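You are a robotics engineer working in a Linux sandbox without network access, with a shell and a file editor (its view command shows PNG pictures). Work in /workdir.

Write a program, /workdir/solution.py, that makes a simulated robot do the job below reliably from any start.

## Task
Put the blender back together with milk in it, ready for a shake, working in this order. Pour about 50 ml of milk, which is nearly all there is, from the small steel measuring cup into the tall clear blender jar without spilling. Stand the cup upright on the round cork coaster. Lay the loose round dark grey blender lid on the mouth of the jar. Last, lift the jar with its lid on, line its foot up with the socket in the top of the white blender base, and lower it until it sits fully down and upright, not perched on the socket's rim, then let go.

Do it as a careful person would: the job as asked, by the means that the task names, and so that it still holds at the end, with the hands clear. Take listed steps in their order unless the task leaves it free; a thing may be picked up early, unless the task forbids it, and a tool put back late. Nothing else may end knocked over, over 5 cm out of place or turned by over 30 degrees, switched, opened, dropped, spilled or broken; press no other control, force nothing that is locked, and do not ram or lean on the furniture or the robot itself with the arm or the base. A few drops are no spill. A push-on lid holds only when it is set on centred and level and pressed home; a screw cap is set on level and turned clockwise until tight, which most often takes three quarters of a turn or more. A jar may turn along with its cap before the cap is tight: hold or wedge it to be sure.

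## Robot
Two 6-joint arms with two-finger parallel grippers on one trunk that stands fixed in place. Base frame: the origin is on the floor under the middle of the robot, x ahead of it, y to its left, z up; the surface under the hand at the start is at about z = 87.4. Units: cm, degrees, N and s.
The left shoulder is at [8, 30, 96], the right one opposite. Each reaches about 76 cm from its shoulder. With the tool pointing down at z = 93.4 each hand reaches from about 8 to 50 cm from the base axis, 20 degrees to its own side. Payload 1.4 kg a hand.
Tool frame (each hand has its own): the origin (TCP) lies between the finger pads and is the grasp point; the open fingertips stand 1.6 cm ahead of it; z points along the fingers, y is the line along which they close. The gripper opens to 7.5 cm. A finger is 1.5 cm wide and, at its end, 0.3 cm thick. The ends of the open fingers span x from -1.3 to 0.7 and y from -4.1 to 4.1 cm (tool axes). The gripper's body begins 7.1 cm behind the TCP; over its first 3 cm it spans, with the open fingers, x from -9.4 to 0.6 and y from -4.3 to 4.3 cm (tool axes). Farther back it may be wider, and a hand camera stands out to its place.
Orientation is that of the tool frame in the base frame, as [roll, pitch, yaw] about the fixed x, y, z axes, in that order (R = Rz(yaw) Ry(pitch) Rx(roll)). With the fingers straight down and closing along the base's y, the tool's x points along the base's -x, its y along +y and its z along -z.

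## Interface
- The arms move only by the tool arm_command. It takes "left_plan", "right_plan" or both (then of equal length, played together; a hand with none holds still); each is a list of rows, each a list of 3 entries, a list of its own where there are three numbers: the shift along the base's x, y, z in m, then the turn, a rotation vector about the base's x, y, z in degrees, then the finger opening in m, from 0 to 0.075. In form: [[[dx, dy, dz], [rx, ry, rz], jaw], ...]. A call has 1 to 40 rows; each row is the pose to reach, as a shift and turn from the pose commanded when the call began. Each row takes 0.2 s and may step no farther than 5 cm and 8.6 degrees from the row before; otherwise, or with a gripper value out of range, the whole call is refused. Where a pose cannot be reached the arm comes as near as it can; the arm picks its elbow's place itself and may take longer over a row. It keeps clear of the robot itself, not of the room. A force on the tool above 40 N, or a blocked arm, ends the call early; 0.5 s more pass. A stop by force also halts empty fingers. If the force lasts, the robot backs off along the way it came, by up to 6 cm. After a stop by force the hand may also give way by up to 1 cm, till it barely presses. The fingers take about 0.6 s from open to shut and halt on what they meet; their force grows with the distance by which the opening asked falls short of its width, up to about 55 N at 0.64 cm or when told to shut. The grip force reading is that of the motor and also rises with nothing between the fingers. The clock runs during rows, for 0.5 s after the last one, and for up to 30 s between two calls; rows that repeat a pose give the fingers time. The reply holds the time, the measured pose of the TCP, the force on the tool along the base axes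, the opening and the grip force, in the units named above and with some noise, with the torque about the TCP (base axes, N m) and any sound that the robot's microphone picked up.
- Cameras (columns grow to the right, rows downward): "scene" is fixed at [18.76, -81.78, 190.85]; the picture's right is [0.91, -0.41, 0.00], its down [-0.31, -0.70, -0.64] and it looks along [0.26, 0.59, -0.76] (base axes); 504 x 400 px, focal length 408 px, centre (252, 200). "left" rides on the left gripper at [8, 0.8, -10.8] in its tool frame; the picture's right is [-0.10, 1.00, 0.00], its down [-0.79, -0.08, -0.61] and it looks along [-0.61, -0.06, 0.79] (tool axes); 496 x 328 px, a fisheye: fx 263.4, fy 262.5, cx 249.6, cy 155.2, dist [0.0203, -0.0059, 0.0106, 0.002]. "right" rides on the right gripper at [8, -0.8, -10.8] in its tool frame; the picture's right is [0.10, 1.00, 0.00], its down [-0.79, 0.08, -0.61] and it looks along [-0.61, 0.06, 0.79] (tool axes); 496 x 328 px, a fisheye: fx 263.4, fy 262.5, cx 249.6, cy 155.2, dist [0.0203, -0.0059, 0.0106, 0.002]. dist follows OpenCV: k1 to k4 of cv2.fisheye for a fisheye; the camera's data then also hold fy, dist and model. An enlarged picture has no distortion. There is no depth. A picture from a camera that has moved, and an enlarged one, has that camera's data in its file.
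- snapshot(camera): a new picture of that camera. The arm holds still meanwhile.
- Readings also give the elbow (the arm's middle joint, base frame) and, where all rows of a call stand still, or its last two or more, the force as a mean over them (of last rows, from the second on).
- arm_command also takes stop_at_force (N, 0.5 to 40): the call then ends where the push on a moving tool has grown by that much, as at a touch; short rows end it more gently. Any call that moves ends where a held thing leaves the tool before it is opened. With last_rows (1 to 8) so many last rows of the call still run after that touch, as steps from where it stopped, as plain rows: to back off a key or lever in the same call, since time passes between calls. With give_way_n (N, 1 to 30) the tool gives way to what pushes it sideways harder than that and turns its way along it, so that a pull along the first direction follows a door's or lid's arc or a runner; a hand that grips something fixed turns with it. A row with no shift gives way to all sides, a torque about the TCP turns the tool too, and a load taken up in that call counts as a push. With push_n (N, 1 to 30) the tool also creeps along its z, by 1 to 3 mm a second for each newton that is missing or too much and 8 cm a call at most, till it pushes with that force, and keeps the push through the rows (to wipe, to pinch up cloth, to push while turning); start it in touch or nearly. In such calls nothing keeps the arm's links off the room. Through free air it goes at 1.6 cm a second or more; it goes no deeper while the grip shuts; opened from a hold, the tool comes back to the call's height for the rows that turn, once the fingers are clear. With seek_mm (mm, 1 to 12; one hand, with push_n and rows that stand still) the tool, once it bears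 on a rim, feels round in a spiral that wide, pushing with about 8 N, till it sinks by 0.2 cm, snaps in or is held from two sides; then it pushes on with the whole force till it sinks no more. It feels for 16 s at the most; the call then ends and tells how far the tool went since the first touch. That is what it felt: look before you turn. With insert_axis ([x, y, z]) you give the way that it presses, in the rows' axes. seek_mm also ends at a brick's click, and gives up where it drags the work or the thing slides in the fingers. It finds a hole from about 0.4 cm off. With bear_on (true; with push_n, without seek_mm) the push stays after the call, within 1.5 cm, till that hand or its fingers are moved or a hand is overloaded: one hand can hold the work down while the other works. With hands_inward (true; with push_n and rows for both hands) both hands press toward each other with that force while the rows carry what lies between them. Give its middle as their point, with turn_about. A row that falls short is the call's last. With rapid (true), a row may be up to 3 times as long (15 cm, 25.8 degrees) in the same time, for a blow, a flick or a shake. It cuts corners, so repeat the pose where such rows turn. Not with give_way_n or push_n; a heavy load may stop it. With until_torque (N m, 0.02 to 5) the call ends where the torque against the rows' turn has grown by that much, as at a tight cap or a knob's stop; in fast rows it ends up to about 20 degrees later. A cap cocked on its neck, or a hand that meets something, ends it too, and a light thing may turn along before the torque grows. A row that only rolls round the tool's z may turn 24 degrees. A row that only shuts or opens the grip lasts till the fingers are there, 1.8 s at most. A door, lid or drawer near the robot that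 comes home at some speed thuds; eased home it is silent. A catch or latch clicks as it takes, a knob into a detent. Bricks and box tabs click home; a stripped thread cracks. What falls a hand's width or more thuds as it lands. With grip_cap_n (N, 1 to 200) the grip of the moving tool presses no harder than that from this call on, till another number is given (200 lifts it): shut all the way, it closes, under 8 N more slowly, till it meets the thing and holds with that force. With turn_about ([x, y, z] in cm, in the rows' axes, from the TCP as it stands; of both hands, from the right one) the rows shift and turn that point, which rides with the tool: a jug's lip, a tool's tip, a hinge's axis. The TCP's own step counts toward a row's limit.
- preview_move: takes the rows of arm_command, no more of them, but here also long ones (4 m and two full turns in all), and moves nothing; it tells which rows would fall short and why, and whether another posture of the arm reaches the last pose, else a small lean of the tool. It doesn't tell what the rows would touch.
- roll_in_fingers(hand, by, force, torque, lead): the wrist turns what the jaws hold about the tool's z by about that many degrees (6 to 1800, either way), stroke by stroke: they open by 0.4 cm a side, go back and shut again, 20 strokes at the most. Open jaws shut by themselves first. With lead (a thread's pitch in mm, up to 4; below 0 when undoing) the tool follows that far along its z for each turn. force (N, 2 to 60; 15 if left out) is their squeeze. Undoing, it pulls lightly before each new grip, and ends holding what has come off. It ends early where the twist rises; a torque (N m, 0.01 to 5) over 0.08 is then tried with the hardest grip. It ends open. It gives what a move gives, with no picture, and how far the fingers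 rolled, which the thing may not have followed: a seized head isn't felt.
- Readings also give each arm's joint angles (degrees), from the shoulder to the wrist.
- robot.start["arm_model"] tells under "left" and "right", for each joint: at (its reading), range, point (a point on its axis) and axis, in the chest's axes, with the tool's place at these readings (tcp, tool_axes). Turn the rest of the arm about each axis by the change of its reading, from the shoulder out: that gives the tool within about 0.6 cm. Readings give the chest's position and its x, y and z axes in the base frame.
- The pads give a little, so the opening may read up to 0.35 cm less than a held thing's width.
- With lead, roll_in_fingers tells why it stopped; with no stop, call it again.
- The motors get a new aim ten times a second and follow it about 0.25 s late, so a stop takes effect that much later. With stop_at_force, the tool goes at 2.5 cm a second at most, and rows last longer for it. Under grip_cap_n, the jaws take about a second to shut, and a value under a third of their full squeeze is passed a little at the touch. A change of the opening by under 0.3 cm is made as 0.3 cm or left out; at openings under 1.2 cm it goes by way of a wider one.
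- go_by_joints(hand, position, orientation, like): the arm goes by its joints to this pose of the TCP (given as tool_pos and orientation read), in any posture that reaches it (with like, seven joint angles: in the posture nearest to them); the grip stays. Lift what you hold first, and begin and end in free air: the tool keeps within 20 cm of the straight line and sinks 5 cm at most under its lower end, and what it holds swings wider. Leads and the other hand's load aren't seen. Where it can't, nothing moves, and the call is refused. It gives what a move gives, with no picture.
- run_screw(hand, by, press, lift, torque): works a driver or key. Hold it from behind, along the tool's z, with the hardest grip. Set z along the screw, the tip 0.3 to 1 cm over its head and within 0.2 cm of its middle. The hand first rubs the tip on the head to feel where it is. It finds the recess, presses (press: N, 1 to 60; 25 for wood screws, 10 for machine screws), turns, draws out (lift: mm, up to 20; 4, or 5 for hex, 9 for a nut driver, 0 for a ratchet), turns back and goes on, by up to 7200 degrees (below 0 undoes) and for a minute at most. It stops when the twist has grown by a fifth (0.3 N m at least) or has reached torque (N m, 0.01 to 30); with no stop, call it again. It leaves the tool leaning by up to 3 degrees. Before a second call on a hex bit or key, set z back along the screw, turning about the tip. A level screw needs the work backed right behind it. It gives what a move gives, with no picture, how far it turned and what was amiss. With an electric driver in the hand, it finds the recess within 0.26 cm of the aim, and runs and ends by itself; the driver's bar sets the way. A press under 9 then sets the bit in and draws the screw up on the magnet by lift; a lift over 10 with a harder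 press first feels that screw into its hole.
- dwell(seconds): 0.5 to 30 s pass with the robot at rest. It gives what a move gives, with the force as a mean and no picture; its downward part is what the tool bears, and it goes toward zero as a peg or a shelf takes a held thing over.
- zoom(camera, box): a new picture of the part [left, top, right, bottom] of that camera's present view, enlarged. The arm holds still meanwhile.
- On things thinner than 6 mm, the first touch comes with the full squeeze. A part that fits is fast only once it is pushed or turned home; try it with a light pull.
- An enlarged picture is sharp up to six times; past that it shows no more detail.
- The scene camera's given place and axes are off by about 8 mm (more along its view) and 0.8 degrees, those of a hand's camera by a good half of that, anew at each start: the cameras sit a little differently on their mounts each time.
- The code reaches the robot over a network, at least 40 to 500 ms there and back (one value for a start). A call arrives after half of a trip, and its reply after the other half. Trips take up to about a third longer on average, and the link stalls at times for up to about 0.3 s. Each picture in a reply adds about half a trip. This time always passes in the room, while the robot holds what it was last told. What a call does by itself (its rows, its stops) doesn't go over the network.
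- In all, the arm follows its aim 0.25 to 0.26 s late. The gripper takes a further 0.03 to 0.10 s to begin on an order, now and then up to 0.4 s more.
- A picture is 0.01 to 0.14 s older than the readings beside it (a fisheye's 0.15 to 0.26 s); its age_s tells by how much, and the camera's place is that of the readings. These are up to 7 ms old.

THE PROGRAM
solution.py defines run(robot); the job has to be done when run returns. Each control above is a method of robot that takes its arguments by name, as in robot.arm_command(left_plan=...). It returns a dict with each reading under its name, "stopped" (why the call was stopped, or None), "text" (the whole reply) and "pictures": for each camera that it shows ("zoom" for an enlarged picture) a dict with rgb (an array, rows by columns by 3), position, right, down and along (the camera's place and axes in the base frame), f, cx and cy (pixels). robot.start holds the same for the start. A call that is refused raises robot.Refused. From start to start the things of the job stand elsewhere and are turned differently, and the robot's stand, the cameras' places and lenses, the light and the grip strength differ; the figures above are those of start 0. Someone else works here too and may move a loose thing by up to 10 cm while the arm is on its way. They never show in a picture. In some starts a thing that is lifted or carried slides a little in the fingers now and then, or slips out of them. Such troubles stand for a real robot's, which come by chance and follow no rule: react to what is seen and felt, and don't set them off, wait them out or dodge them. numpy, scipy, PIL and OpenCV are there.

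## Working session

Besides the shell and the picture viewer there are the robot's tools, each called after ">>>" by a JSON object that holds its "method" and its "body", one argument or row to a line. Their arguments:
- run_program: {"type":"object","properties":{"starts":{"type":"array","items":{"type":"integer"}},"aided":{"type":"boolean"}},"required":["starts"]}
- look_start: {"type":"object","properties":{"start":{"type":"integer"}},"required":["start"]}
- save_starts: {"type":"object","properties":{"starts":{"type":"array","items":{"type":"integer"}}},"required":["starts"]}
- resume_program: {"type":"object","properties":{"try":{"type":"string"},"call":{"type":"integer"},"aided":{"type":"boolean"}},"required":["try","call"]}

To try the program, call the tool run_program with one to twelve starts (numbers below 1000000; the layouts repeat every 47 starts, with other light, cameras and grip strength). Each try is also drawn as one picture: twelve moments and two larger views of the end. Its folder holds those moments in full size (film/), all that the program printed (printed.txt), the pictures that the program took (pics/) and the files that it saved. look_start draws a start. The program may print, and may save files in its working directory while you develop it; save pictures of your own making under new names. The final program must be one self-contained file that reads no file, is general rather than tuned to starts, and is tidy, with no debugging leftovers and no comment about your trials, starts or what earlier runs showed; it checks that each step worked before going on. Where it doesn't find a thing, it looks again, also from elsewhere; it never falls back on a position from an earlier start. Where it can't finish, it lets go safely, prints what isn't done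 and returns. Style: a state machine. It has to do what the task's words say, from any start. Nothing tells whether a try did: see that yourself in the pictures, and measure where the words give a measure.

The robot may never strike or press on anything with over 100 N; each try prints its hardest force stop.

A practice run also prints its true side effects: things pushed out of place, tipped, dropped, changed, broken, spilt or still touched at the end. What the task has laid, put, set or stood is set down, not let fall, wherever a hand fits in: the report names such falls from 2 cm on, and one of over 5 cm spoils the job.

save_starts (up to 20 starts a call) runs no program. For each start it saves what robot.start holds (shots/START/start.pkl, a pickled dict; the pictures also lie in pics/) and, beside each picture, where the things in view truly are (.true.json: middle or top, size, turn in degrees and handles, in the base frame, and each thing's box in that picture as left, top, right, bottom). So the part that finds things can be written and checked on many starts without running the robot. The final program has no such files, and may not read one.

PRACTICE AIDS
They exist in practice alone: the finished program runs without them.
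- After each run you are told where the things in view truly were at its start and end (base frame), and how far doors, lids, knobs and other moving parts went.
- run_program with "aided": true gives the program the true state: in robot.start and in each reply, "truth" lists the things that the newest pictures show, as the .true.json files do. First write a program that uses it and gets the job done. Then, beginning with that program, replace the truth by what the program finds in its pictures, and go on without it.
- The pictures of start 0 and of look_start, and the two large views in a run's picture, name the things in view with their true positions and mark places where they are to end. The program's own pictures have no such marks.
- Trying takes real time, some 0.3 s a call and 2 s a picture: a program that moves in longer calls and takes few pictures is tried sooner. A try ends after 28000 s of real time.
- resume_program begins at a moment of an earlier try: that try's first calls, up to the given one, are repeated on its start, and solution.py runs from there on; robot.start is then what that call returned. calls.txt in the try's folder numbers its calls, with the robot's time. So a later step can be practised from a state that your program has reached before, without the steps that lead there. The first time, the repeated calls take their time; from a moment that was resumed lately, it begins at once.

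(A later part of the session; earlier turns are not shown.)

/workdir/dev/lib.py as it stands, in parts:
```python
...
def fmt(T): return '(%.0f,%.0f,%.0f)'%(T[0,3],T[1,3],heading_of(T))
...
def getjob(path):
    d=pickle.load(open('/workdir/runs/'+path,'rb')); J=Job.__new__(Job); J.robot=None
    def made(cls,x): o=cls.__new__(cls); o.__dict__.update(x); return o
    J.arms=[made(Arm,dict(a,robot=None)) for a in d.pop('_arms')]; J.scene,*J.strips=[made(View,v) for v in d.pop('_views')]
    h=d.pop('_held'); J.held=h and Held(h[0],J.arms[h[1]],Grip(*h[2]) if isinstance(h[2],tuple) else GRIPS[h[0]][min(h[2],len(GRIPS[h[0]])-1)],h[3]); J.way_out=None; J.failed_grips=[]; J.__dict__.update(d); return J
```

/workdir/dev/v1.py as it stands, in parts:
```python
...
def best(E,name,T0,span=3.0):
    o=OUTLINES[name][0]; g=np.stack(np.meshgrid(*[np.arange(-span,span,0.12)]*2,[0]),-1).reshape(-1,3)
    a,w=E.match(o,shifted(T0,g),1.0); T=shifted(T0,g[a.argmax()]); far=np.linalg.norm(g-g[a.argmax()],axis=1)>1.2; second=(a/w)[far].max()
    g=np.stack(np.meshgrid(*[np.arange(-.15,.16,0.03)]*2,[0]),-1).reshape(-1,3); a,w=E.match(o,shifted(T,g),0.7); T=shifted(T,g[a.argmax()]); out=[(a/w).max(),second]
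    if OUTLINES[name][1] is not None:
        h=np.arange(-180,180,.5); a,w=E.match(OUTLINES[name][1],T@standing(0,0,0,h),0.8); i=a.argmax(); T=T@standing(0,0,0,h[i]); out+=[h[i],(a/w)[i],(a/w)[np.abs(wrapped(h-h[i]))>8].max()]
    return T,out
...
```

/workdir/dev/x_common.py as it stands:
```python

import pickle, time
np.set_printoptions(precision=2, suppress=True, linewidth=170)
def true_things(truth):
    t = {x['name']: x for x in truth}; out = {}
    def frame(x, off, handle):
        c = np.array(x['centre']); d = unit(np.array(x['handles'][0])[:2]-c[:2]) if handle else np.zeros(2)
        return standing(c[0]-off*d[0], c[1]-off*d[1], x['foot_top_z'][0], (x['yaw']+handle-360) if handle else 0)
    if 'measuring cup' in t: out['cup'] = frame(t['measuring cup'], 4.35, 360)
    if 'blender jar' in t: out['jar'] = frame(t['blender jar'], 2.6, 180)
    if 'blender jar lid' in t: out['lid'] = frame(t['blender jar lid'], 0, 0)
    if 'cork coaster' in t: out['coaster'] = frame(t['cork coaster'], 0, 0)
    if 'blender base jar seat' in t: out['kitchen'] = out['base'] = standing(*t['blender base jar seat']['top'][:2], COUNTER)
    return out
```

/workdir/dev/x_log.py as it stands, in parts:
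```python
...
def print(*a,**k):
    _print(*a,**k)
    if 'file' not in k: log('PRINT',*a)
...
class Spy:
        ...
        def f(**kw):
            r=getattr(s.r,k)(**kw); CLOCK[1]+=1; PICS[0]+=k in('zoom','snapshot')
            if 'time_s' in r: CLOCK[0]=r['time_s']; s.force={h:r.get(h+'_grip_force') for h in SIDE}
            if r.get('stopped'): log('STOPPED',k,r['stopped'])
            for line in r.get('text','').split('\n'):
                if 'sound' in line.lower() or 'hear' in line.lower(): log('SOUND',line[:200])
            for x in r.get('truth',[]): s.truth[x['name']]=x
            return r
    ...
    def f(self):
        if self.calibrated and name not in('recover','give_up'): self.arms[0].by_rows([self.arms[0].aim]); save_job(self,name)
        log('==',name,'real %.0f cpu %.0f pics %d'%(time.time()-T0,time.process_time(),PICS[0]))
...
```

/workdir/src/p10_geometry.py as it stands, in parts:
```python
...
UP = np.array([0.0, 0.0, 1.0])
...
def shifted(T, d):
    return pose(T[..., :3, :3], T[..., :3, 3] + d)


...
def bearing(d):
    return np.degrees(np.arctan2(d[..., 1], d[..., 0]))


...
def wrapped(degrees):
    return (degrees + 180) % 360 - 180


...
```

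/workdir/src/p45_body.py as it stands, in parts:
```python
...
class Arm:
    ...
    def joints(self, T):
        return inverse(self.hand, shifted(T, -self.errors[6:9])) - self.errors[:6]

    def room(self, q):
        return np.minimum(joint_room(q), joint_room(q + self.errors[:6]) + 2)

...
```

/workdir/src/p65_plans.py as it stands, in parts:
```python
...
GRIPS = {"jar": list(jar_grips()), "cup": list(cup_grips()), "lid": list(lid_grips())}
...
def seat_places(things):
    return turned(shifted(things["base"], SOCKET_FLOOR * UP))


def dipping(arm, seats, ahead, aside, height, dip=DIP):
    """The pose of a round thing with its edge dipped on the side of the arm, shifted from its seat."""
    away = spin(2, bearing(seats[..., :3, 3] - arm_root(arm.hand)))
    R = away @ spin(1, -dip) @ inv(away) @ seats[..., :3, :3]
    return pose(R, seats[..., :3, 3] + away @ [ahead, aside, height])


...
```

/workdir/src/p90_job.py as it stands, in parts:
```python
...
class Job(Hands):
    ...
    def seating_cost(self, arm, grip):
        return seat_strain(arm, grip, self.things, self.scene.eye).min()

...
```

>>> {"method": "resume_program", "body": {
  "try": "051_start33",
  "call": 448,
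  "aided": true
}}

```text
start 33: the program ran to its end; ended at 1300 s after 327 calls; force stops 0; side effects: none; picture: runs/052_start33/film.png
truly, at the start (base frame, cm): measuring cup middle [44.5, -21.6, 94.0], turned 37.0 degrees; blender jar middle [48.8, 1.8, 102.4], turned -175.0 degrees; cork coaster middle [52.1, 23.2, 91.6], turned -19.0 degrees; blender jar lid middle [50.0, -40.0, 93.5], turned -180.0 degrees; blender base jar seat top [76.5, -16.5, 104.9], turned -80.0 degrees; knotted salt sachet middle [47.5, 48.5, 95.5], turned 180.0 degrees; pot cupboard right door middle [39.9, 37.1, 48.7], turned to 0.0 degrees (shut 0.0, open 100.0); kettle switch middle [69.4, -31.0, 95.2], turned to 0.0 degrees (shut 0.0, open 14.0); broccoli floret middle [70.2, 20.8, 100.8], turned -107.0 degrees; broccoli floret middle [68.3, 15.1, 101.3], turned -31.0 degrees; broccoli floret middle [68.2, 18.7, 105.2], turned -104.0 degrees; broccoli floret middle [70.7, 17.2, 97.1], turned 115.0 degrees; crumpled freezer bag middle [57.0, 64.0, 93.1], turned 180.0 degrees; blender base dial middle [66.7, -18.2, 98.4], turned to 0.0 degrees (shut 0.0, open 140.0); coffee carafe middle [46.1, -76.3, 104.2], turned 138.0 degrees; broccoli floret middle [71.4, 13.5, 96.0], turned -87.0 degrees
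truly, at the end (base frame, cm): measuring cup middle [48.4, 25.4, 94.5], turned 149.0 degrees; blender jar middle [43.5, -6.1, 102.4], turned 73.0 degrees; cork coaster middle [52.2, 23.2, 91.6], turned -19.0 degrees; blender jar lid middle [44.3, -3.7, 114.9], turned -125.0 degrees; blender base jar seat top [76.5, -16.5, 104.9], turned -80.0 degrees; aluminium dutch pot lid middle [-7.3, -66.5, 104.8], turned -155.0 degrees; aluminium dutch pot middle [-7.3, -66.5, 97.7], turned -155.0 degrees; knotted salt sachet middle [47.5, 48.5, 95.5], turned 180.0 degrees; coffee maker brew button middle [41.0, -70.0, 118.6], slid to -0.0 (shut 0.0, open 0.3)
truly, parts that move: pot cupboard right door turns from 0 (shut) to 100 (open) degrees: 0 at the start, 0 to 0 on the way, 0 at the end; kettle switch turns from 0 (shut) to 14 (open) degrees: 0 at the start, 0 to 0 on the way, 0 at the end; blender base dial turns from 0 (shut) to 140 (open) degrees: 0 at the start, 0 to 0 on the way, 0 at the end; coffee maker lid turns from 0 (shut) to 100 (open) degrees: -0 at the start, -0 to -0 on the way, -0 at the end; toaster cancel button slides from 0 (shut) to 2 (open) mm: -0 at the start, -0 to -0 on the way, -0 at the end; kettle lid turns from 0 (shut) to 82 (open) degrees: -0 at the start, -0 to -0 on the way, -0 at the end; toaster browning dial turns from 0 (shut) to 250 (open) degrees: 100 at the start, 100 to 100 on the way, 100 at the end; toaster lever slides from 0 (shut) to 74 (open) mm: -0 at the start, -0 to -0 on the way, -0 at the end
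free_hand: the jar does not come upright
free_hand: the closed jar has slid in the fingers
free_hand: the closed jar has slid in the fingers
free_hand: the closed jar has slid in the fingers
free_hand: the closed jar has slid in the fingers
free_hand: the jar does not come upright
free_hand: the closed jar has slid in the fingers
free_hand: the closed jar has slid in the fingers
free_hand: the closed jar has slid in the fingers
free_hand: the closed jar has slid in the fingers
take_jar: the closed jar is not where the hand went for it
take_jar: the closed jar has slid in the fingers
Not done: seat the jar in the base
```

```bash
cd /workdir; grep -v "^.\{0,12\}\(fit\|missing\)" runs/052_start33/log.txt | cut -c1-175 | head -75
```

```text
 710 #449 == free_hand real 987 cpu 1 pics 0
 710 #452 held closed jar (49.15,-1.25,100.10 h-117.4 t37.7) d [ 0.31 -0.29 -0.29] [-1.9 -0.3 -2.7] [0.52 0.09] w 1.71 F 56.7 TRUE [53.3, -2.1, 110.3] y65.0 t38 z94.3 L0
 719 #457 held closed jar (45.64,-2.01,96.57 h-82.1 t41.1) d [-0.31  0.17  0.17] [1.6 0.9 2. ] [0.59 0.13] w 1.71 F 56.8 TRUE [50.4, -0.2, 106.1] y98.0 t41 z90.1 L1
 719 #459 held closed jar (45.67,-1.97,96.62 h-82.0 t41.0) d [0.03 0.04 0.05] [ 0.1 -0.   0.1] [0.58 0.14] w 1.71 F 56.8 TRUE [50.4, -0.2, 106.1] y97.0 t41 z90.1 L2
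 731 #462 held closed jar (46.26,-2.10,97.02 h-82.7 t39.7) d [-0.12  0.03 -0.02] [0.1 0.4 0.3] [0.61 0.13] w 1.71 F 56.9 TRUE [50.9, -0.5, 106.6] y96.0 t40 z90.7 L3
 742 #467 lowered [ 0.2  -0.19 -0.52]
 743 #468 closed 1.74 F 19.1
 746 #471 held closed jar (45.96,-2.17,93.95 h-88.5 t34.8) d [-0.11  0.43 -0.02] [ 0.4  3.2 -3.2] [0.57 0.16] w 1.74 F 18.8 TRUE [50.1, -1.8, 104.0] y91.0 t35 z88.3 L4
 753 #474 held closed jar (45.66,-2.31,93.52 h-90.9 t28.9) d [-0.01  0.04 -0.05] [-0.1  2.4 -1. ] [0.56 0.18] w 1.74 F 18.3 TRUE [49.1, -2.7, 104.0] y88.0 t29 z88.8 L5
 760 #477 held closed jar (45.53,-2.52,92.97 h-93.4 t22.5) d [ 0.12 -0.07 -0.14] [-0.8  1.4 -1.1] [0.63 0.17] w 1.74 F 18.8 TRUE [47.8, -3.4, 103.9] y86.0 t23 z89.4 L6
 767 #480 held closed jar (45.40,-2.48,92.52 h-95.5 t15.9) d [ 0.05  0.13 -0.08] [-0.   1.6 -1.1] [0.6  0.19] w 1.74 F 18.7 TRUE [46.6, -4.2, 103.7] y84.0 t16 z90.0 L7
 774 #483 held closed jar (45.12,-2.32,92.13 h-98.0 t10.9) d [-0.15  0.22  0.06] [ 0.5  3.2 -2. ] [0.6 0.2] w 1.74 F 19.0 TRUE [45.5, -4.8, 103.3] y81.0 t11 z90.6 L8
 782 #486 held closed jar (44.98,-1.94,91.77 h-101.3 t7.2) d [-0.06  0.4   0.13] [ 1.8  4.2 -3.1] [0.65 0.22] w 1.74 F 18.9 TRUE [44.5, -5.2, 102.9] y78.0 t7 z91.1 L9
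 789 #489 held closed jar (45.11,-1.61,91.67 h-105.2 t4.8) d [0.16 0.32 0.27] [ 3.   3.8 -3.8] [0.62 0.21] w 1.74 F 19.0 TRUE [43.9, -5.3, 102.7] y74.0 t5 z90.8 L10
 795 #492 held closed jar (45.18,-1.65,91.64 h-106.6 t3.6) d [ 0.08 -0.05  0.24] [ 2.5  2.6 -1.4] [0.63 0.21] w 1.74 F 19.6 TRUE [43.7, -5.1, 102.6] y73.0 t4 z90.9 L11
 802 #493 closed 1.71 F 57.3
 802 #493 PRINT free_hand: the jar does not come upright
 802 #493 == recover real 1227 cpu 54 pics 26
 806 #498 == free_hand real 1232 cpu 54 pics 27
 806 #501 held closed jar (41.20,-3.41,92.46 h-101.6 t13.2) d [-3.36 -2.23 -1.62] [-7.6  8.9  3.5] [0.64 0.18] w 1.71 F 57.1 TRUE [41.7, -5.3, 103.6] y78.0 t13 z90.2 L12
 806 #501 PRINT free_hand: the closed jar has slid in the fingers
 806 #501 == recover real 1241 cpu 59 pics 30
 816 #505 == free_hand real 1248 cpu 59 pics 31
 816 #508 held closed jar (36.48,-7.42,93.79 h-95.9 t30.5) d [-4.37 -3.88 -0.71] [-11.5  12.4   2.4] [0.66 0.15] w 1.74 F 57.0 TRUE [39.4, -6.9, 104.3] y83.0 t31 z88.7 L13
 816 #508 PRINT free_hand: the closed jar has slid in the fingers
 816 #508 == recover real 1256 cpu 65 pics 34
 826 #512 == free_hand real 1264 cpu 65 pics 35
 826 #515 held closed jar (35.77,-7.69,95.15 h-95.4 t33.4) d [ 0.06 -0.07  0.07] [-0.4 -0.  -0.3] [0.65 0.16] w 1.71 F 56.4 TRUE [39.2, -7.1, 105.4] y84.0 t34 z89.5 L14
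 835 #520 held closed jar (43.18,-8.56,96.82 h-128.0 t38.4) d [-3.14 -0.45  0.26] [-1.1  8.9  0.9] [0.43 0.12] w 1.71 F 56.9 TRUE [47.3, -10.6, 106.6] y50.0 t39 z90.4 L15
 835 #520 PRINT free_hand: the closed jar has slid in the fingers
 835 #520 == recover real 1286 cpu 75 pics 41
 842 #522 == free_hand real 1291 cpu 75 pics 42
 842 #525 held closed jar (43.28,-9.27,96.62 h-132.0 t39.1) d [ 0.1  -0.71 -0.21] [-3.   0.3 -3.1] [0.51 0.11] w 1.71 F 57.0 TRUE [47.3, -10.5, 106.7] y50.0 t39 z90.5 L16
 853 #532 held closed jar (42.98,-5.11,96.72 h-98.1 t41.4) d [-3.18 -2.54  0.19] [-6.7  9.3  2. ] [0.6  0.08] w 1.71 F 56.8 TRUE [47.2, -3.2, 106.6] y81.0 t42 z90.3 L17
 853 #532 PRINT free_hand: the closed jar has slid in the fingers
 853 #532 == recover real 1315 cpu 85 pics 48
 860 #534 == free_hand real 1320 cpu 85 pics 49
 860 #537 held closed jar (43.07,-5.25,96.77 h-99.0 t41.6) d [ 0.09 -0.14  0.05] [-0.5 -0.1 -0.8] [0.64 0.07] w 1.71 F 57.2 TRUE [47.3, -3.2, 106.7] y81.0 t41 z90.4 L18
 869 #542 held closed jar (50.53,-7.82,96.67 h-114.9 t40.7) d [ 0.15 -0.24 -0.22] [-1.  -0.1 -1.1] [0.57 0.06] w 1.71 F 57.2 TRUE [55.0, -7.9, 106.7] y66.0 t41 z90.4 L19
 869 #544 held closed jar (50.58,-7.81,96.63 h-115.3 t40.7) d [ 0.04  0.01 -0.04] [ 0.  -0.  -0.4] [0.56 0.08] w 1.71 F 57.2 TRUE [55.1, -7.9, 106.7] y66.0 t41 z90.5 L20
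 887 #551 lowered [-0.22 -0.1  -0.75]
 888 #552 closed 1.74 F 19.0
 891 #555 held closed jar (49.68,-7.39,93.95 h-116.1 t35.2) d [-0.13  0.43 -0.06] [ 0.9  2.7 -2.1] [0.51 0.13] w 1.74 F 18.9 TRUE [53.5, -8.3, 104.2] y64.0 t35 z88.3 L21
 898 #558 held closed jar (49.36,-7.26,93.56 h-119.3 t28.8) d [ 0.01  0.21 -0.04] [ 0.5  1.7 -1.5] [0.49 0.14] w 1.74 F 18.5 TRUE [52.1, -8.8, 104.2] y60.0 t29 z88.8 L22
 906 #561 held closed jar (49.12,-6.83,93.15 h-122.1 t22.1) d [0.04 0.48 0.04] [ 1.9  1.6 -1.6] [0.53 0.13] w 1.74 F 18.4 TRUE [50.6, -9.4, 104.0] y57.0 t23 z89.3 L23
 914 #564 held closed jar (48.86,-6.92,92.72 h-125.6 t16.9) d [-0.06 -0.08  0.15] [ 0.9  2.8 -2.6] [0.53 0.13] w 1.74 F 19.1 TRUE [49.3, -9.7, 103.7] y54.0 t17 z89.9 L24
 922 #567 held closed jar (48.67,-6.16,92.36 h-127.5 t12.3) d [-0.04  0.76  0.22] [ 3.8  2.7 -1.5] [0.54 0.14] w 1.74 F 18.6 TRUE [48.1, -9.8, 103.4] y50.0 t12 z90.5 L25
 929 #570 held closed jar (49.11,-6.31,91.81 h-134.2 t8.5) d [ 0.53 -0.18  0.04] [ 3.5  2.8 -6.4] [0.56 0.17] w 1.74 F 18.5 TRUE [47.1, -9.6, 103.0] y45.0 t9 z91.0 L26
 936 #573 held closed jar (49.40,-5.39,92.24 h-138.8 t7.4) d [0.33 0.88 0.8 ] [ 6.4  2.6 -4.4] [0.55 0.13] w 1.74 F 18.7 TRUE [46.7, -9.3, 102.9] y39.0 t8 z90.7 L27
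 942 #576 held closed jar (49.75,-4.70,92.29 h-142.1 t7.6) d [0.36 0.65 0.89] [ 7.5  1.3 -3.2] [0.55 0.13] w 1.74 F 18.7 TRUE [46.7, -8.7, 102.8] y36.0 t7 z90.5 L28
 949 #577 closed 1.71 F 57.1
 949 #577 PRINT free_hand: the jar does not come upright
 949 #577 == recover real 1460 cpu 134 pics 73
 954 #582 == free_hand real 1466 cpu 134 pics 74
 954 #585 held closed jar (44.58,-5.40,92.75 h-137.5 t15.9) d [-4.95 -1.48 -2.89] [-6.  14.5  3.1] [0.54 0.15] w 1.71 F 56.4 TRUE [44.4, -8.2, 103.8] y41.0 t16 z89.9 L29
 954 #585 PRINT free_hand: the closed jar has slid in the fingers
 954 #585 == recover real 1474 cpu 139 pics 77
 964 #589 == free_hand real 1484 cpu 139 pics 78
 964 #592 held closed jar (41.28,-6.84,93.42 h-135.4 t25.5) d [-2.75 -1.22 -0.71] [-3.6  7.8  1. ] [0.57 0.13] w 1.68 F 57.2 TRUE [43.0, -8.6, 104.3] y44.0 t26 z89.1 L30
 964 #592 PRINT free_hand: the closed jar has slid in the fingers
 964 #592 == recover real 1493 cpu 145 pics 81
 974 #596 == free_hand real 1501 cpu 145 pics 82
 974 #599 held closed jar (38.32,-8.88,93.86 h-136.1 t36.0) d [-2.52 -1.94 -0.38] [-5.9  7.3 -1.4] [0.62 0.09] w 1.68 F 57.3 TRUE [41.6, -9.1, 104.5] y46.0 t36 z88.5 L31
 974 #599 PRINT free_hand: the closed jar has slid in the fingers
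 974 #599 == recover real 1514 cpu 152 pics 85
 986 #603 == free_hand real 1522 cpu 152 pics 86
 986 #606 held closed jar (34.37,-11.11,94.82 h-130.0 t49.2) d [-3.05 -1.74  0.32] [-4.1  9.1  1.6] [0.58 0.04] w 1.68 F 57.2 TRUE [39.6, -9.9, 104.4] y51.0 t49 z88.2 L32
 986 #606 PRINT free_hand: the closed jar has slid in the fingers
 986 #606 == recover real 1530 cpu 157 pics 89
 996 #610 == free_hand real 1540 cpu 157 pics 90
 996 #613 held closed jar (34.37,-10.89,97.52 h-129.2 t48.9) d [-0.01 -0.03 -0.02] [-0.   0.2  0.1] [0.61 0.02] w 1.68 F 56.4 TRUE [39.6, -9.7, 107.1] y52.0 t49 z90.9 L33
1005 #619 held closed jar (39.09,-5.41,98.50 h-126.0 t41.2) d [-0.2  -0.16 -0.06] [0.  0.4 0.2] [0.65 0.02] w 1.68 F 57.3 TRUE [42.6, -3.3, 109.1] y55.0 t41 z93.1 L34
1014 #625 held closed jar (45.61,2.70,97.02 h-112.9 t40.6) d [-0.24 -0.1  -0.06] [0.  0.6 1. ] [0.64 0.02] w 1.68 F 56.8 TRUE [48.7, 5.6, 107.5] y67.0 t41 z91.6 L35
1014 #627 held closed jar (45.68,2.72,96.97 h-112.7 t40.5) d [ 0.07  0.02 -0.05] [0.1 0.  0.1] [0.66 0.02] w 1.68 F 56.8 TRUE [48.7, 5.6, 107.6] y67.0 t40 z91.6 L36
1030 #632 lowered [-0.07 -0.11 -0.8 ]
```

View /workdir/runs/052_start33/film.png

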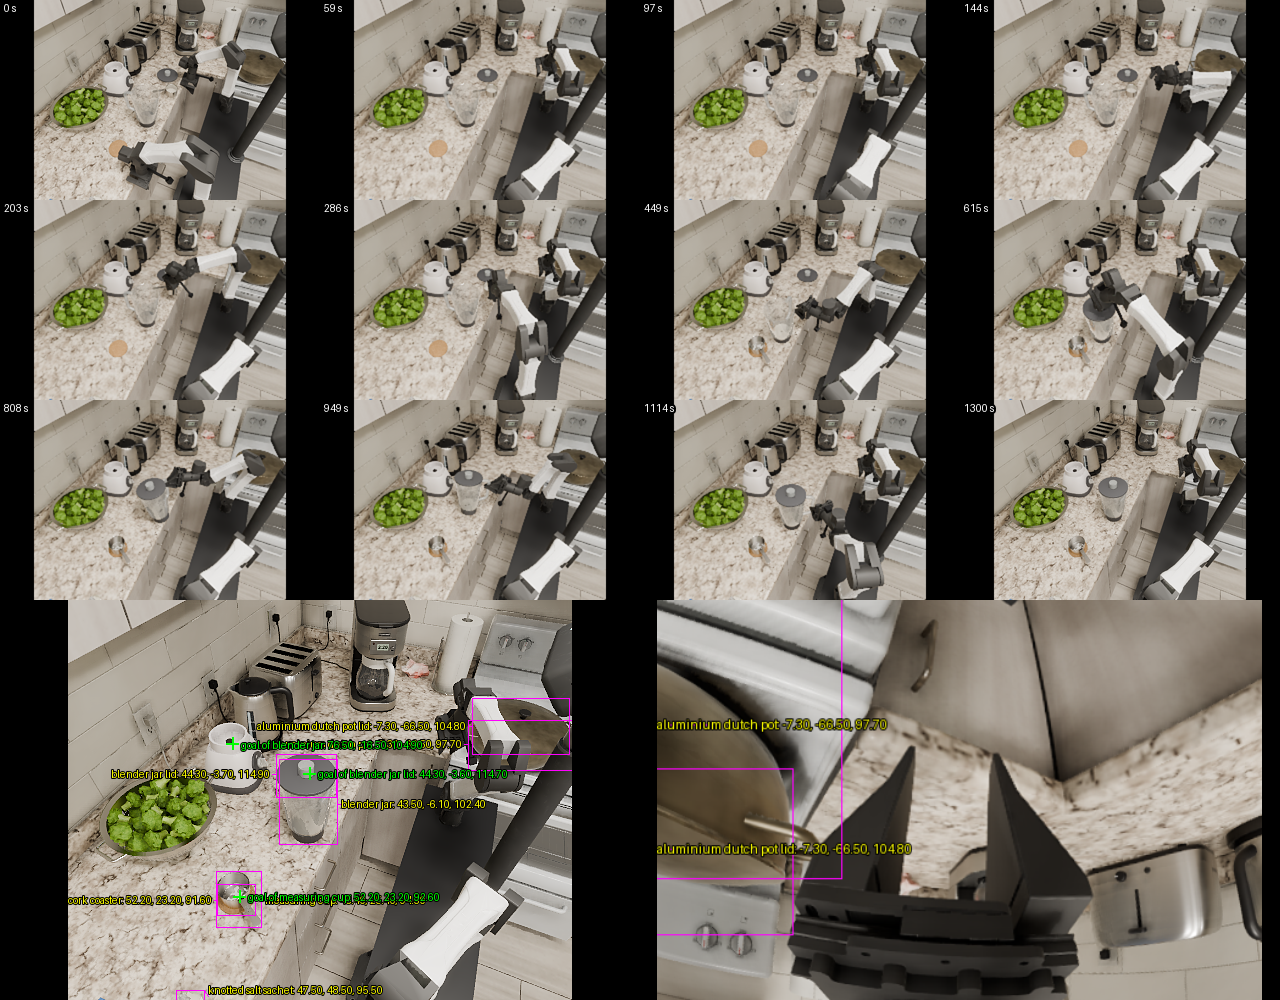

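```bash
cd /workdir; grep -v "^.\{0,12\}\(fit\|missing\)" runs/052_start33/log.txt | cut -c1-175 | tail -n +76 | grep -v "== recover"; cat dev/p2.py
```

```text
1032 #633 closed 1.71 F 18.8
1034 #636 held closed jar (45.65,2.95,93.77 h-117.7 t33.3) d [-0.12  0.49 -0.23] [ 0.   0.6 -0.6] [0.64 0.08] w 1.71 F 19.1 TRUE [47.9, 4.6, 104.6] y61.0 t34 z89.0 L37
1042 #639 held closed jar (45.42,2.76,93.24 h-120.3 t26.3) d [ 0.02  0.01 -0.2 ] [-0.6  0.8 -1.3] [0.62 0.12] w 1.71 F 19.1 TRUE [46.7, 3.5, 104.5] y59.0 t26 z89.5 L38
1049 #642 held closed jar (45.16,2.63,92.78 h-122.1 t19.5) d [-0.07  0.03 -0.12] [-0.3  1.4 -1. ] [0.64 0.15] w 1.71 F 19.3 TRUE [45.5, 2.5, 104.2] y57.0 t20 z89.9 L39
1057 #645 held closed jar (44.86,2.97,92.40 h-122.7 t12.5) d [-0.16  0.45  0.04] [ 0.8  1.7 -0.3] [0.63 0.18] w 1.71 F 18.7 TRUE [44.3, 1.5, 103.7] y56.0 t13 z90.3 L40
1065 #648 held closed jar (44.70,3.08,91.93 h-125.3 t6.5) d [-0.07  0.16  0.15] [ 0.8  2.3 -2.3] [0.65 0.2 ] w 1.71 F 19.2 TRUE [43.2, 0.6, 103.1] y54.0 t6 z90.8 L41
1073 #651 held closed jar (44.83,3.20,91.60 h-128.6 t2.2) d [0.15 0.12 0.2 ] [ 1.2  1.9 -3.1] [0.69 0.19] w 1.71 F 19.1 TRUE [42.3, 0.4, 102.6] y51.0 t2 z91.3 L42
1080 #652 closed 1.68 F 57.4
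1085 #657 refine closed jar True (44.23,2.56,91.40 h-131.0 t0.0) d [-0.6 -0.6  0. ] [0.72 0.13] TRUE [40.9, 0.4, 102.4] y35.0 t0 z91.4 L43
1087 #658 == take_jar real 1727 cpu 203 pics 115
1087 #659 refine closed jar True (44.26,2.51,91.40 h-130.4 t0.0) d [ 0.03 -0.05  0.  ] [0.73] TRUE [40.9, 0.4, 102.4] y35.0 t0 z91.4 L44
1087 #660 refine base True (77.78,-15.84,91.40 h0.0 t0.0) d [-0.  0.  0.] [0.63] TRUE [76.5, -16.5, 104.9] y-80.0 tNone z0 L45
1087 #660 plan closed jar 5.7 left b-86/l90/z13 (45.27,2.14,91.40 h180.0 t0.0)
1124 #675 PRINT take_jar: the closed jar is not where the hand went for it
1129 #677 == take_jar real 1832 cpu 214 pics 127
1129 #678 refine closed jar True (44.23,2.44,91.40 h-146.6 t0.0) d [ 0.01 -0.02  0.  ] [0.73] TRUE [40.8, 0.6, 102.4] y31.0 t0 z91.4 L48
1129 #679 refine base True (77.79,-15.86,91.40 h0.0 t0.0) d [ 0.01 -0.01  0.  ] [0.63] TRUE [76.5, -16.5, 104.9] y-80.0 tNone z0 L49
1129 #679 plan closed jar 5.8 left b-86/l90/z11 (45.27,2.14,91.40 h-105.0 t0.0)
1156 #693 closed 1.51 F 57.1
1159 #698 held closed jar (43.53,2.93,93.14 h-147.4 t2.2) d [-0.38  0.44 -0.05] [0.9 0.3 1. ] [0.67 0.17] w 1.51 F 56.9 TRUE [40.5, 0.3, 103.9] y30.0 t2 z92.6 L50
1167 #704 held closed jar (44.17,2.39,93.89 h-148.4 t0.1) d [-0.08  0.03 -0.03] [ 0.3  0.1 -0.1] [0.62 0.17] w 1.51 F 56.9 TRUE [40.8, 0.1, 104.7] y30.0 t1 z93.5 L51
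1176 #709 held closed jar (46.08,2.50,93.87 h-106.1 t1.3) d [ 1.06 -0.18 -0.04] [-0.6 -1.8 -0.9] [0.57 0.14] w 1.51 F 57.1 TRUE [43.9, -0.6, 105.0] y73.0 t1 z93.7 L52
1176 #711 held closed jar (46.07,2.52,93.88 h-105.8 t1.4) d [-0.01  0.03  0.01] [ 0.1 -0.   0.3] [0.58 0.14] w 1.51 F 57.1 TRUE [43.9, -0.6, 105.0] y73.0 t1 z93.7 L53
1195 #716 lowered [ 0.04 -0.08 -0.26]
1201 #721 refine closed jar True (45.25,2.10,91.40 h-104.4 t0.0) d [-0.06  0.04  0.  ] [0.74 0.09] TRUE [43.3, -0.9, 102.4] y73.0 t0 z91.4 L54
1204 #722 == take_jar real 1978 cpu 241 pics 146
1204 #723 refine closed jar True (45.25,2.12,91.40 h-104.4 t0.0) d [-0.01  0.02  0.  ] [0.74] TRUE [43.3, -0.9, 102.4] y73.0 t0 z91.4 L55
1204 #724 refine base True (77.78,-15.84,91.40 h0.0 t0.0) d [-0.01  0.02  0.  ] [0.63] TRUE [76.5, -16.5, 104.9] y-80.0 tNone z0 L56
1204 #724 plan closed jar 1.6 right b-61/l100/z13 None
1238 #740 closed 1.57 F 56.8
1241 #745 held closed jar (42.77,0.81,92.35 h-104.1 t10.1) d [-2.67 -0.89 -1.07] [-3.9  8.6  2.3] [0.6  0.15] w 1.57 F 56.6 TRUE [42.6, -1.3, 103.4] y75.0 t10 z90.5 L57
1241 #745 PRINT take_jar: the closed jar has slid in the fingers
1241 #745 == give_up real 2024 cpu 252 pics 156
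1248 #751 held closed jar (42.72,0.89,94.76 h-103.9 t10.0) d [0.1  0.01 0.06] [-0.1 -0.2  0.1] [0.56 0.15] w 1.54 F 56.6 TRUE [42.5, -1.2, 105.8] y75.0 t10 z92.8 L58
1258 #756 held closed jar (45.28,-2.81,94.75 h-104.1 t10.4) d [-0.29  0.07 -0.11] [0.1 0.6 0.6] [0.55 0.15] w 1.54 F 56.5 TRUE [45.4, -5.5, 105.8] y75.0 t10 z93.0 L59
1258 #758 held closed jar (45.28,-2.81,94.77 h-104.0 t10.4) d [-0.   -0.    0.01] [-0.  -0.   0.2] [0.57 0.15] w 1.54 F 56.5 TRUE [45.4, -5.5, 105.8] y75.0 t10 z93.0 L60
1274 #763 lowered [ 0.02 -0.29 -0.44]
1276 #764 closed 1.57 F 18.7
1278 #767 held closed jar (45.50,-3.20,91.54 h-106.1 t3.2) d [ 0.13  0.02 -0.04] [ 0.4  1.1 -0.5] [0.63 0.16] w 1.57 F 18.9 TRUE [44.1, -6.2, 102.7] y74.0 t3 z91.2 L61
1285 #768 closed 1.57 F 56.7
1291 #773 refine closed jar True (45.50,-2.99,91.40 h-106.5 t0.0) d [0.05 0.22 0.  ] [0.7  0.13] TRUE [43.5, -6.1, 102.4] y73.0 t0 z91.4 L62
1300 #775 PRINT Not done: seat the jar in the base
from lib import *
import warnings; warnings.simplefilter('ignore')
def sim(s):
    th,arms,eye=layout(s); J=Job(FakeRobot(load(s))); J.things=th; out='%d cup%s'%(s,fmt(th['cup']))
    for a in J.arms: a.q=PARKED
    def fin(arm,g): return pour_strain(arm,g,J.things).min()+min(coaster_strain(arm,g,J.things).min(),MOVE_COST+1)
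    def chain(n,*f):
        nonlocal out
        for k in range(5):
            m=J.plan(n,*f); out+=' [%.1f %s %s]'%(m.cost,m.arm.hand[0],gname(n,m.grip))
            if m.place is None: return m
            th[n]=m.place; out+=fmt(m.place)
        raise Trouble('LOOP')
    try:
        m=chain('cup',fin); c=coaster_strain(m.arm,m.grip,th); out+=' co%.1f'%c.min()
        th['cup']=coaster_places(th)[c.argmin() if np.isfinite(c.min()) else 10]; out+=' |jar'+fmt(th['jar'])
        chain('jar',J.seating_cost,lambda jars: lid_strain_at(J.arms,th,jars)); out+=' |lid'
        chain('lid',lambda arm,g: lid_strain(arm,g,th,th['jar']).min())
    except Trouble as e: out+=' !!'+str(e)
    return out
for s in eval(sys.argv[1]): t=time.time(); print(sim(s),'%.0fs'%(time.time()-t),flush=True)
```

```bash
cd /workdir/dev; export OMP_NUM_THREADS=1; cat > r5.py <<'E'
from lib import *
import collections
for p in sorted(glob.glob('/workdir/runs/051_start*')):
    st=[f for f in sorted(glob.glob(p+'/state*.pkl'),key=lambda f:int(f.split('state')[-1][:-4])) if getjob(f[14:])._state=='take_jar'][0]
    J=getjob(st[14:]); arm=[a for a in J.arms if a.hand=='right'][0]; best=collections.defaultdict(lambda:np.inf)
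    for g in GRIPS['jar']:
        k=int(round(wrapped(bearing(g.T[:3,2])-180)/2)*2); k=min([-106,-99,-86,-76,-68,-60,60,68,76,86,99,106],key=lambda x:abs(x-k)); best[k]=min(best[k],J.seating_cost(arm,g))
    print(p[-2:],fmt(J.things['base']),(J.things['base'][:3,3]-arm.errors[6:9])[:2].round(1),' '.join('%d:%.1f'%(k,best[k]) for k in sorted(best)))
E
python r5.py
```

```text
21 (77,-16,0) [ 74.9 -16.2] -106:inf -99:inf -86:0.8 -76:0.0 -68:0.0 -60:0.0 60:0.0 68:0.0 76:0.0 86:1.3 99:inf 106:inf
33 (78,-16,0) [ 77.9 -16. ] -106:inf -99:inf -86:inf -76:inf -68:1.2 -60:0.0 60:0.1 68:1.1 76:inf 86:inf 99:inf 106:inf
36 (77,-25,0) [ 76.3 -25.2] -106:inf -99:inf -86:1.2 -76:0.0 -68:0.0 -60:0.0 60:0.0 68:0.0 76:0.0 86:0.9 99:inf 106:inf
37 (78,-16,0) [ 78.7 -16.2] -106:inf -99:inf -86:inf -76:inf -68:24.1 -60:1.6 60:0.8 68:20.9 76:inf 86:inf 99:inf 106:inf
39 (77,-27,0) [ 77.  -27.2] -106:inf -99:inf -86:20.4 -76:0.4 -68:0.0 -60:0.0 60:0.0 68:0.0 76:0.0 86:16.1 99:inf 106:inf
40 (76,-20,0) [ 76.1 -20.6] -106:inf -99:inf -86:2.6 -76:0.8 -68:0.5 -60:0.4 60:0.0 68:0.0 76:0.0 86:1.7 99:inf 106:inf
41 (72,-21,0) [ 71.6 -21.2] -106:0.5 -99:0.4 -86:0.4 -76:0.0 -68:0.0 -60:0.0 60:0.0 68:0.0 76:0.0 86:0.0 99:0.0 106:0.0
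42 (73,-26,0) [ 71.9 -26. ] -106:0.9 -99:0.8 -86:0.8 -76:0.6 -68:0.7 -60:0.4 60:0.0 68:0.0 76:0.0 86:0.0 99:0.0 106:0.0
43 (77,-27,0) [ 75.3 -26.6] -106:inf -99:inf -86:0.1 -76:0.0 -68:0.0 -60:0.0 60:0.0 68:0.0 76:0.0 86:0.1 99:inf 106:inf
44 (77,-16,0) [ 76.2 -16.3] -106:inf -99:inf -86:26.7 -76:1.3 -68:0.9 -60:0.6 60:0.0 68:0.0 76:0.1 86:inf 99:inf 106:inf
45 (77,-16,0) [ 76.5 -16.5] -106:inf -99:inf -86:inf -76:1.7 -68:0.8 -60:0.4 60:0.0 68:0.2 76:1.0 86:inf 99:inf 106:inf
46 (77,-26,0) [ 75.9 -26.1] -106:inf -99:inf -86:0.7 -76:0.0 -68:0.0 -60:0.0 60:0.0 68:0.0 76:0.0 86:0.4 99:inf 106:inf
```

```bash
cd /workdir/dev; export OMP_NUM_THREADS=1; cat > r5.py <<'E'
from lib import *
import collections
for s in (33,37,39,44,45):
    p='/workdir/runs/051_start%d'%s
    st=[f for f in sorted(glob.glob(p+'/state*.pkl'),key=lambda f:int(f.split('state')[-1][:-4])) if getjob(f[14:])._state=='take_jar'][0]
    J=getjob(st[14:]); arm=[a for a in J.arms if a.hand=='right'][0]; seats=seat_places(J.things)
    for label,poses in (('seat',[seats]),('clear',[shifted(seats,5.5*UP)]),('hover.9',[dipping(arm,seats,0.9,0,4.8)]),('hover1.3',[dipping(arm,seats,1.3,0,4.8)]),('hov10',[dipping(arm,seats,1.0,0,5.0,10)]),('near3',[dipping(arm,seats,-3,0,5.5,0)])):
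        best=collections.defaultdict(lambda:-np.inf)
        for g in GRIPS['jar']:
            k=wrapped(bearing(g.T[:3,2])-180); k=min([-106,-99,-86,-76,-68,-60,60,68,76,86,99,106],key=lambda x:abs(x-k))
            best[k]=max(best[k],np.min([arm.room(arm.joints(P@g.T)) for P in poses],0).max())
        print(s,'%9s'%label,' '.join('%d:%3.0f'%(k,best[k]) for k in sorted(best)))
E
python r5.py
```

```text
33      seat -106: -9 -99: -9 -86:  9 -76: 19 -68: 25 -60: 31 60: 30 68: 26 76: 20 86:  8 99: -9 106: -9
33     clear -106: -9 -99: -9 -86: -9 -76: -9 -68:  5 -60: 13 60: 12 68:  5 76: -9 86: -9 99: -9 106: -9
33   hover.9 -106: -9 -99: -9 -86:  7 -76: 18 -68: 24 -60: 30 60: 29 68: 25 76: 18 86:  6 99: -9 106: -9
33  hover1.3 -106: -9 -99: -9 -86:  3 -76: 15 -68: 22 -60: 28 60: 27 68: 23 76: 16 86:  2 99: -9 106: -9
33     hov10 -106: -9 -99: -6 -86: 15 -76: 24 -68: 30 -60: 35 60: 34 68: 30 76: 24 86: 14 99: -6 106: -9
33     near3 -106: -9 -99: -9 -86:  7 -76: 17 -68: 24 -60: 29 60: 28 68: 24 76: 18 86:  6 99: -9 106: -9
37      seat -106:-10 -99:-10 -86:  2 -76: 14 -68: 21 -60: 27 60: 26 68: 22 76: 15 86:  1 99:-10 106:-10
37     clear -106:-10 -99:-10 -86:-10 -76:-10 -68: -3 -60:  8 60:  7 68: -2 76:-10 86:-10 99:-10 106:-10
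37   hover.9 -106:-10 -99:-10 -86: -0 -76: 13 -68: 20 -60: 27 60: 26 68: 21 76: 13 86: -2 99:-10 106:-10
37  hover1.3 -106:-10 -99:-10 -86: -6 -76: 10 -68: 18 -60: 25 60: 24 68: 19 76: 10 86: -8 99:-10 106:-10
37     hov10 -106:-10 -99:-10 -86:  9 -76: 20 -68: 26 -60: 32 60: 31 68: 27 76: 20 86:  9 99:-10 106:-10
37     near3 -106:-10 -99:-10 -86:  1 -76: 13 -68: 20 -60: 26 60: 25 68: 20 76: 13 86: -1 99:-10 106:-10
39      seat -106:  8 -99: 11 -86: 22 -76: 31 -68: 36 -60: 40 60: 41 68: 35 76: 31 86: 23 99: 10 106:  9
39     clear -106: -9 -99: -9 -86: -2 -76: 13 -68: 20 -60: 25 60: 26 68: 20 76: 13 86:  0 99: -9 106: -9
39   hover.9 -106:  5 -99:  8 -86: 21 -76: 30 -68: 35 -60: 39 60: 40 68: 34 76: 30 86: 22 99:  8 106:  5
39  hover1.3 -106:  1 -99:  5 -86: 18 -76: 28 -68: 33 -60: 37 60: 38 68: 33 76: 28 86: 19 99:  4 106:  1
39     hov10 -106: 13 -99: 16 -86: 26 -76: 35 -68: 39 -60: 42 60: 43 68: 39 76: 35 86: 27 99: 16 106: 14
39     near3 -106:  6 -99:  9 -86: 21 -76: 29 -68: 34 -60: 38 60: 38 68: 34 76: 29 86: 21 99:  8 106:  7
44      seat -106:  6 -99:  7 -86: 21 -76: 28 -68: 34 -60: 38 60: 38 68: 34 76: 29 86: 20 99:  7 106:  5
44     clear -106:-10 -99:-10 -86: -4 -76: 10 -68: 18 -60: 24 60: 22 68: 18 76: 11 86: -6 99:-10 106:-10
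44   hover.9 -106:  2 -99:  4 -86: 19 -76: 27 -68: 33 -60: 38 60: 37 68: 33 76: 28 86: 19 99:  4 106:  2
44  hover1.3 -106: -2 -99:  0 -86: 17 -76: 25 -68: 31 -60: 36 60: 35 68: 31 76: 26 86: 16 99:  1 106: -3
44     hov10 -106: 11 -99: 12 -86: 25 -76: 32 -68: 37 -60: 42 60: 41 68: 37 76: 33 86: 25 99: 13 106: 11
44     near3 -106:  4 -99:  5 -86: 19 -76: 27 -68: 32 -60: 36 60: 35 68: 32 76: 27 86: 18 99:  6 106:  3
45      seat -106:  3 -99:  4 -86: 19 -76: 27 -68: 32 -60: 37 60: 36 68: 33 76: 27 86: 18 99:  5 106:  2
45     clear -106:-11 -99:-11 -86: -8 -76:  8 -68: 16 -60: 22 60: 21 68: 16 76:  8 86:-11 99:-11 106:-11
45   hover.9 -106: -1 -99:  1 -86: 17 -76: 26 -68: 31 -60: 36 60: 36 68: 32 76: 26 86: 17 99:  1 106: -1
45  hover1.3 -106: -6 -99: -4 -86: 15 -76: 24 -68: 29 -60: 35 60: 34 68: 30 76: 24 86: 14 99: -3 106: -7
45     hov10 -106:  9 -99: 10 -86: 23 -76: 31 -68: 36 -60: 40 60: 40 68: 37 76: 31 86: 23 99: 10 106:  8
45     near3 -106:  1 -99:  2 -86: 18 -76: 25 -68: 31 -60: 35 60: 34 68: 31 76: 26 86: 17 99:  3 106:  0
```

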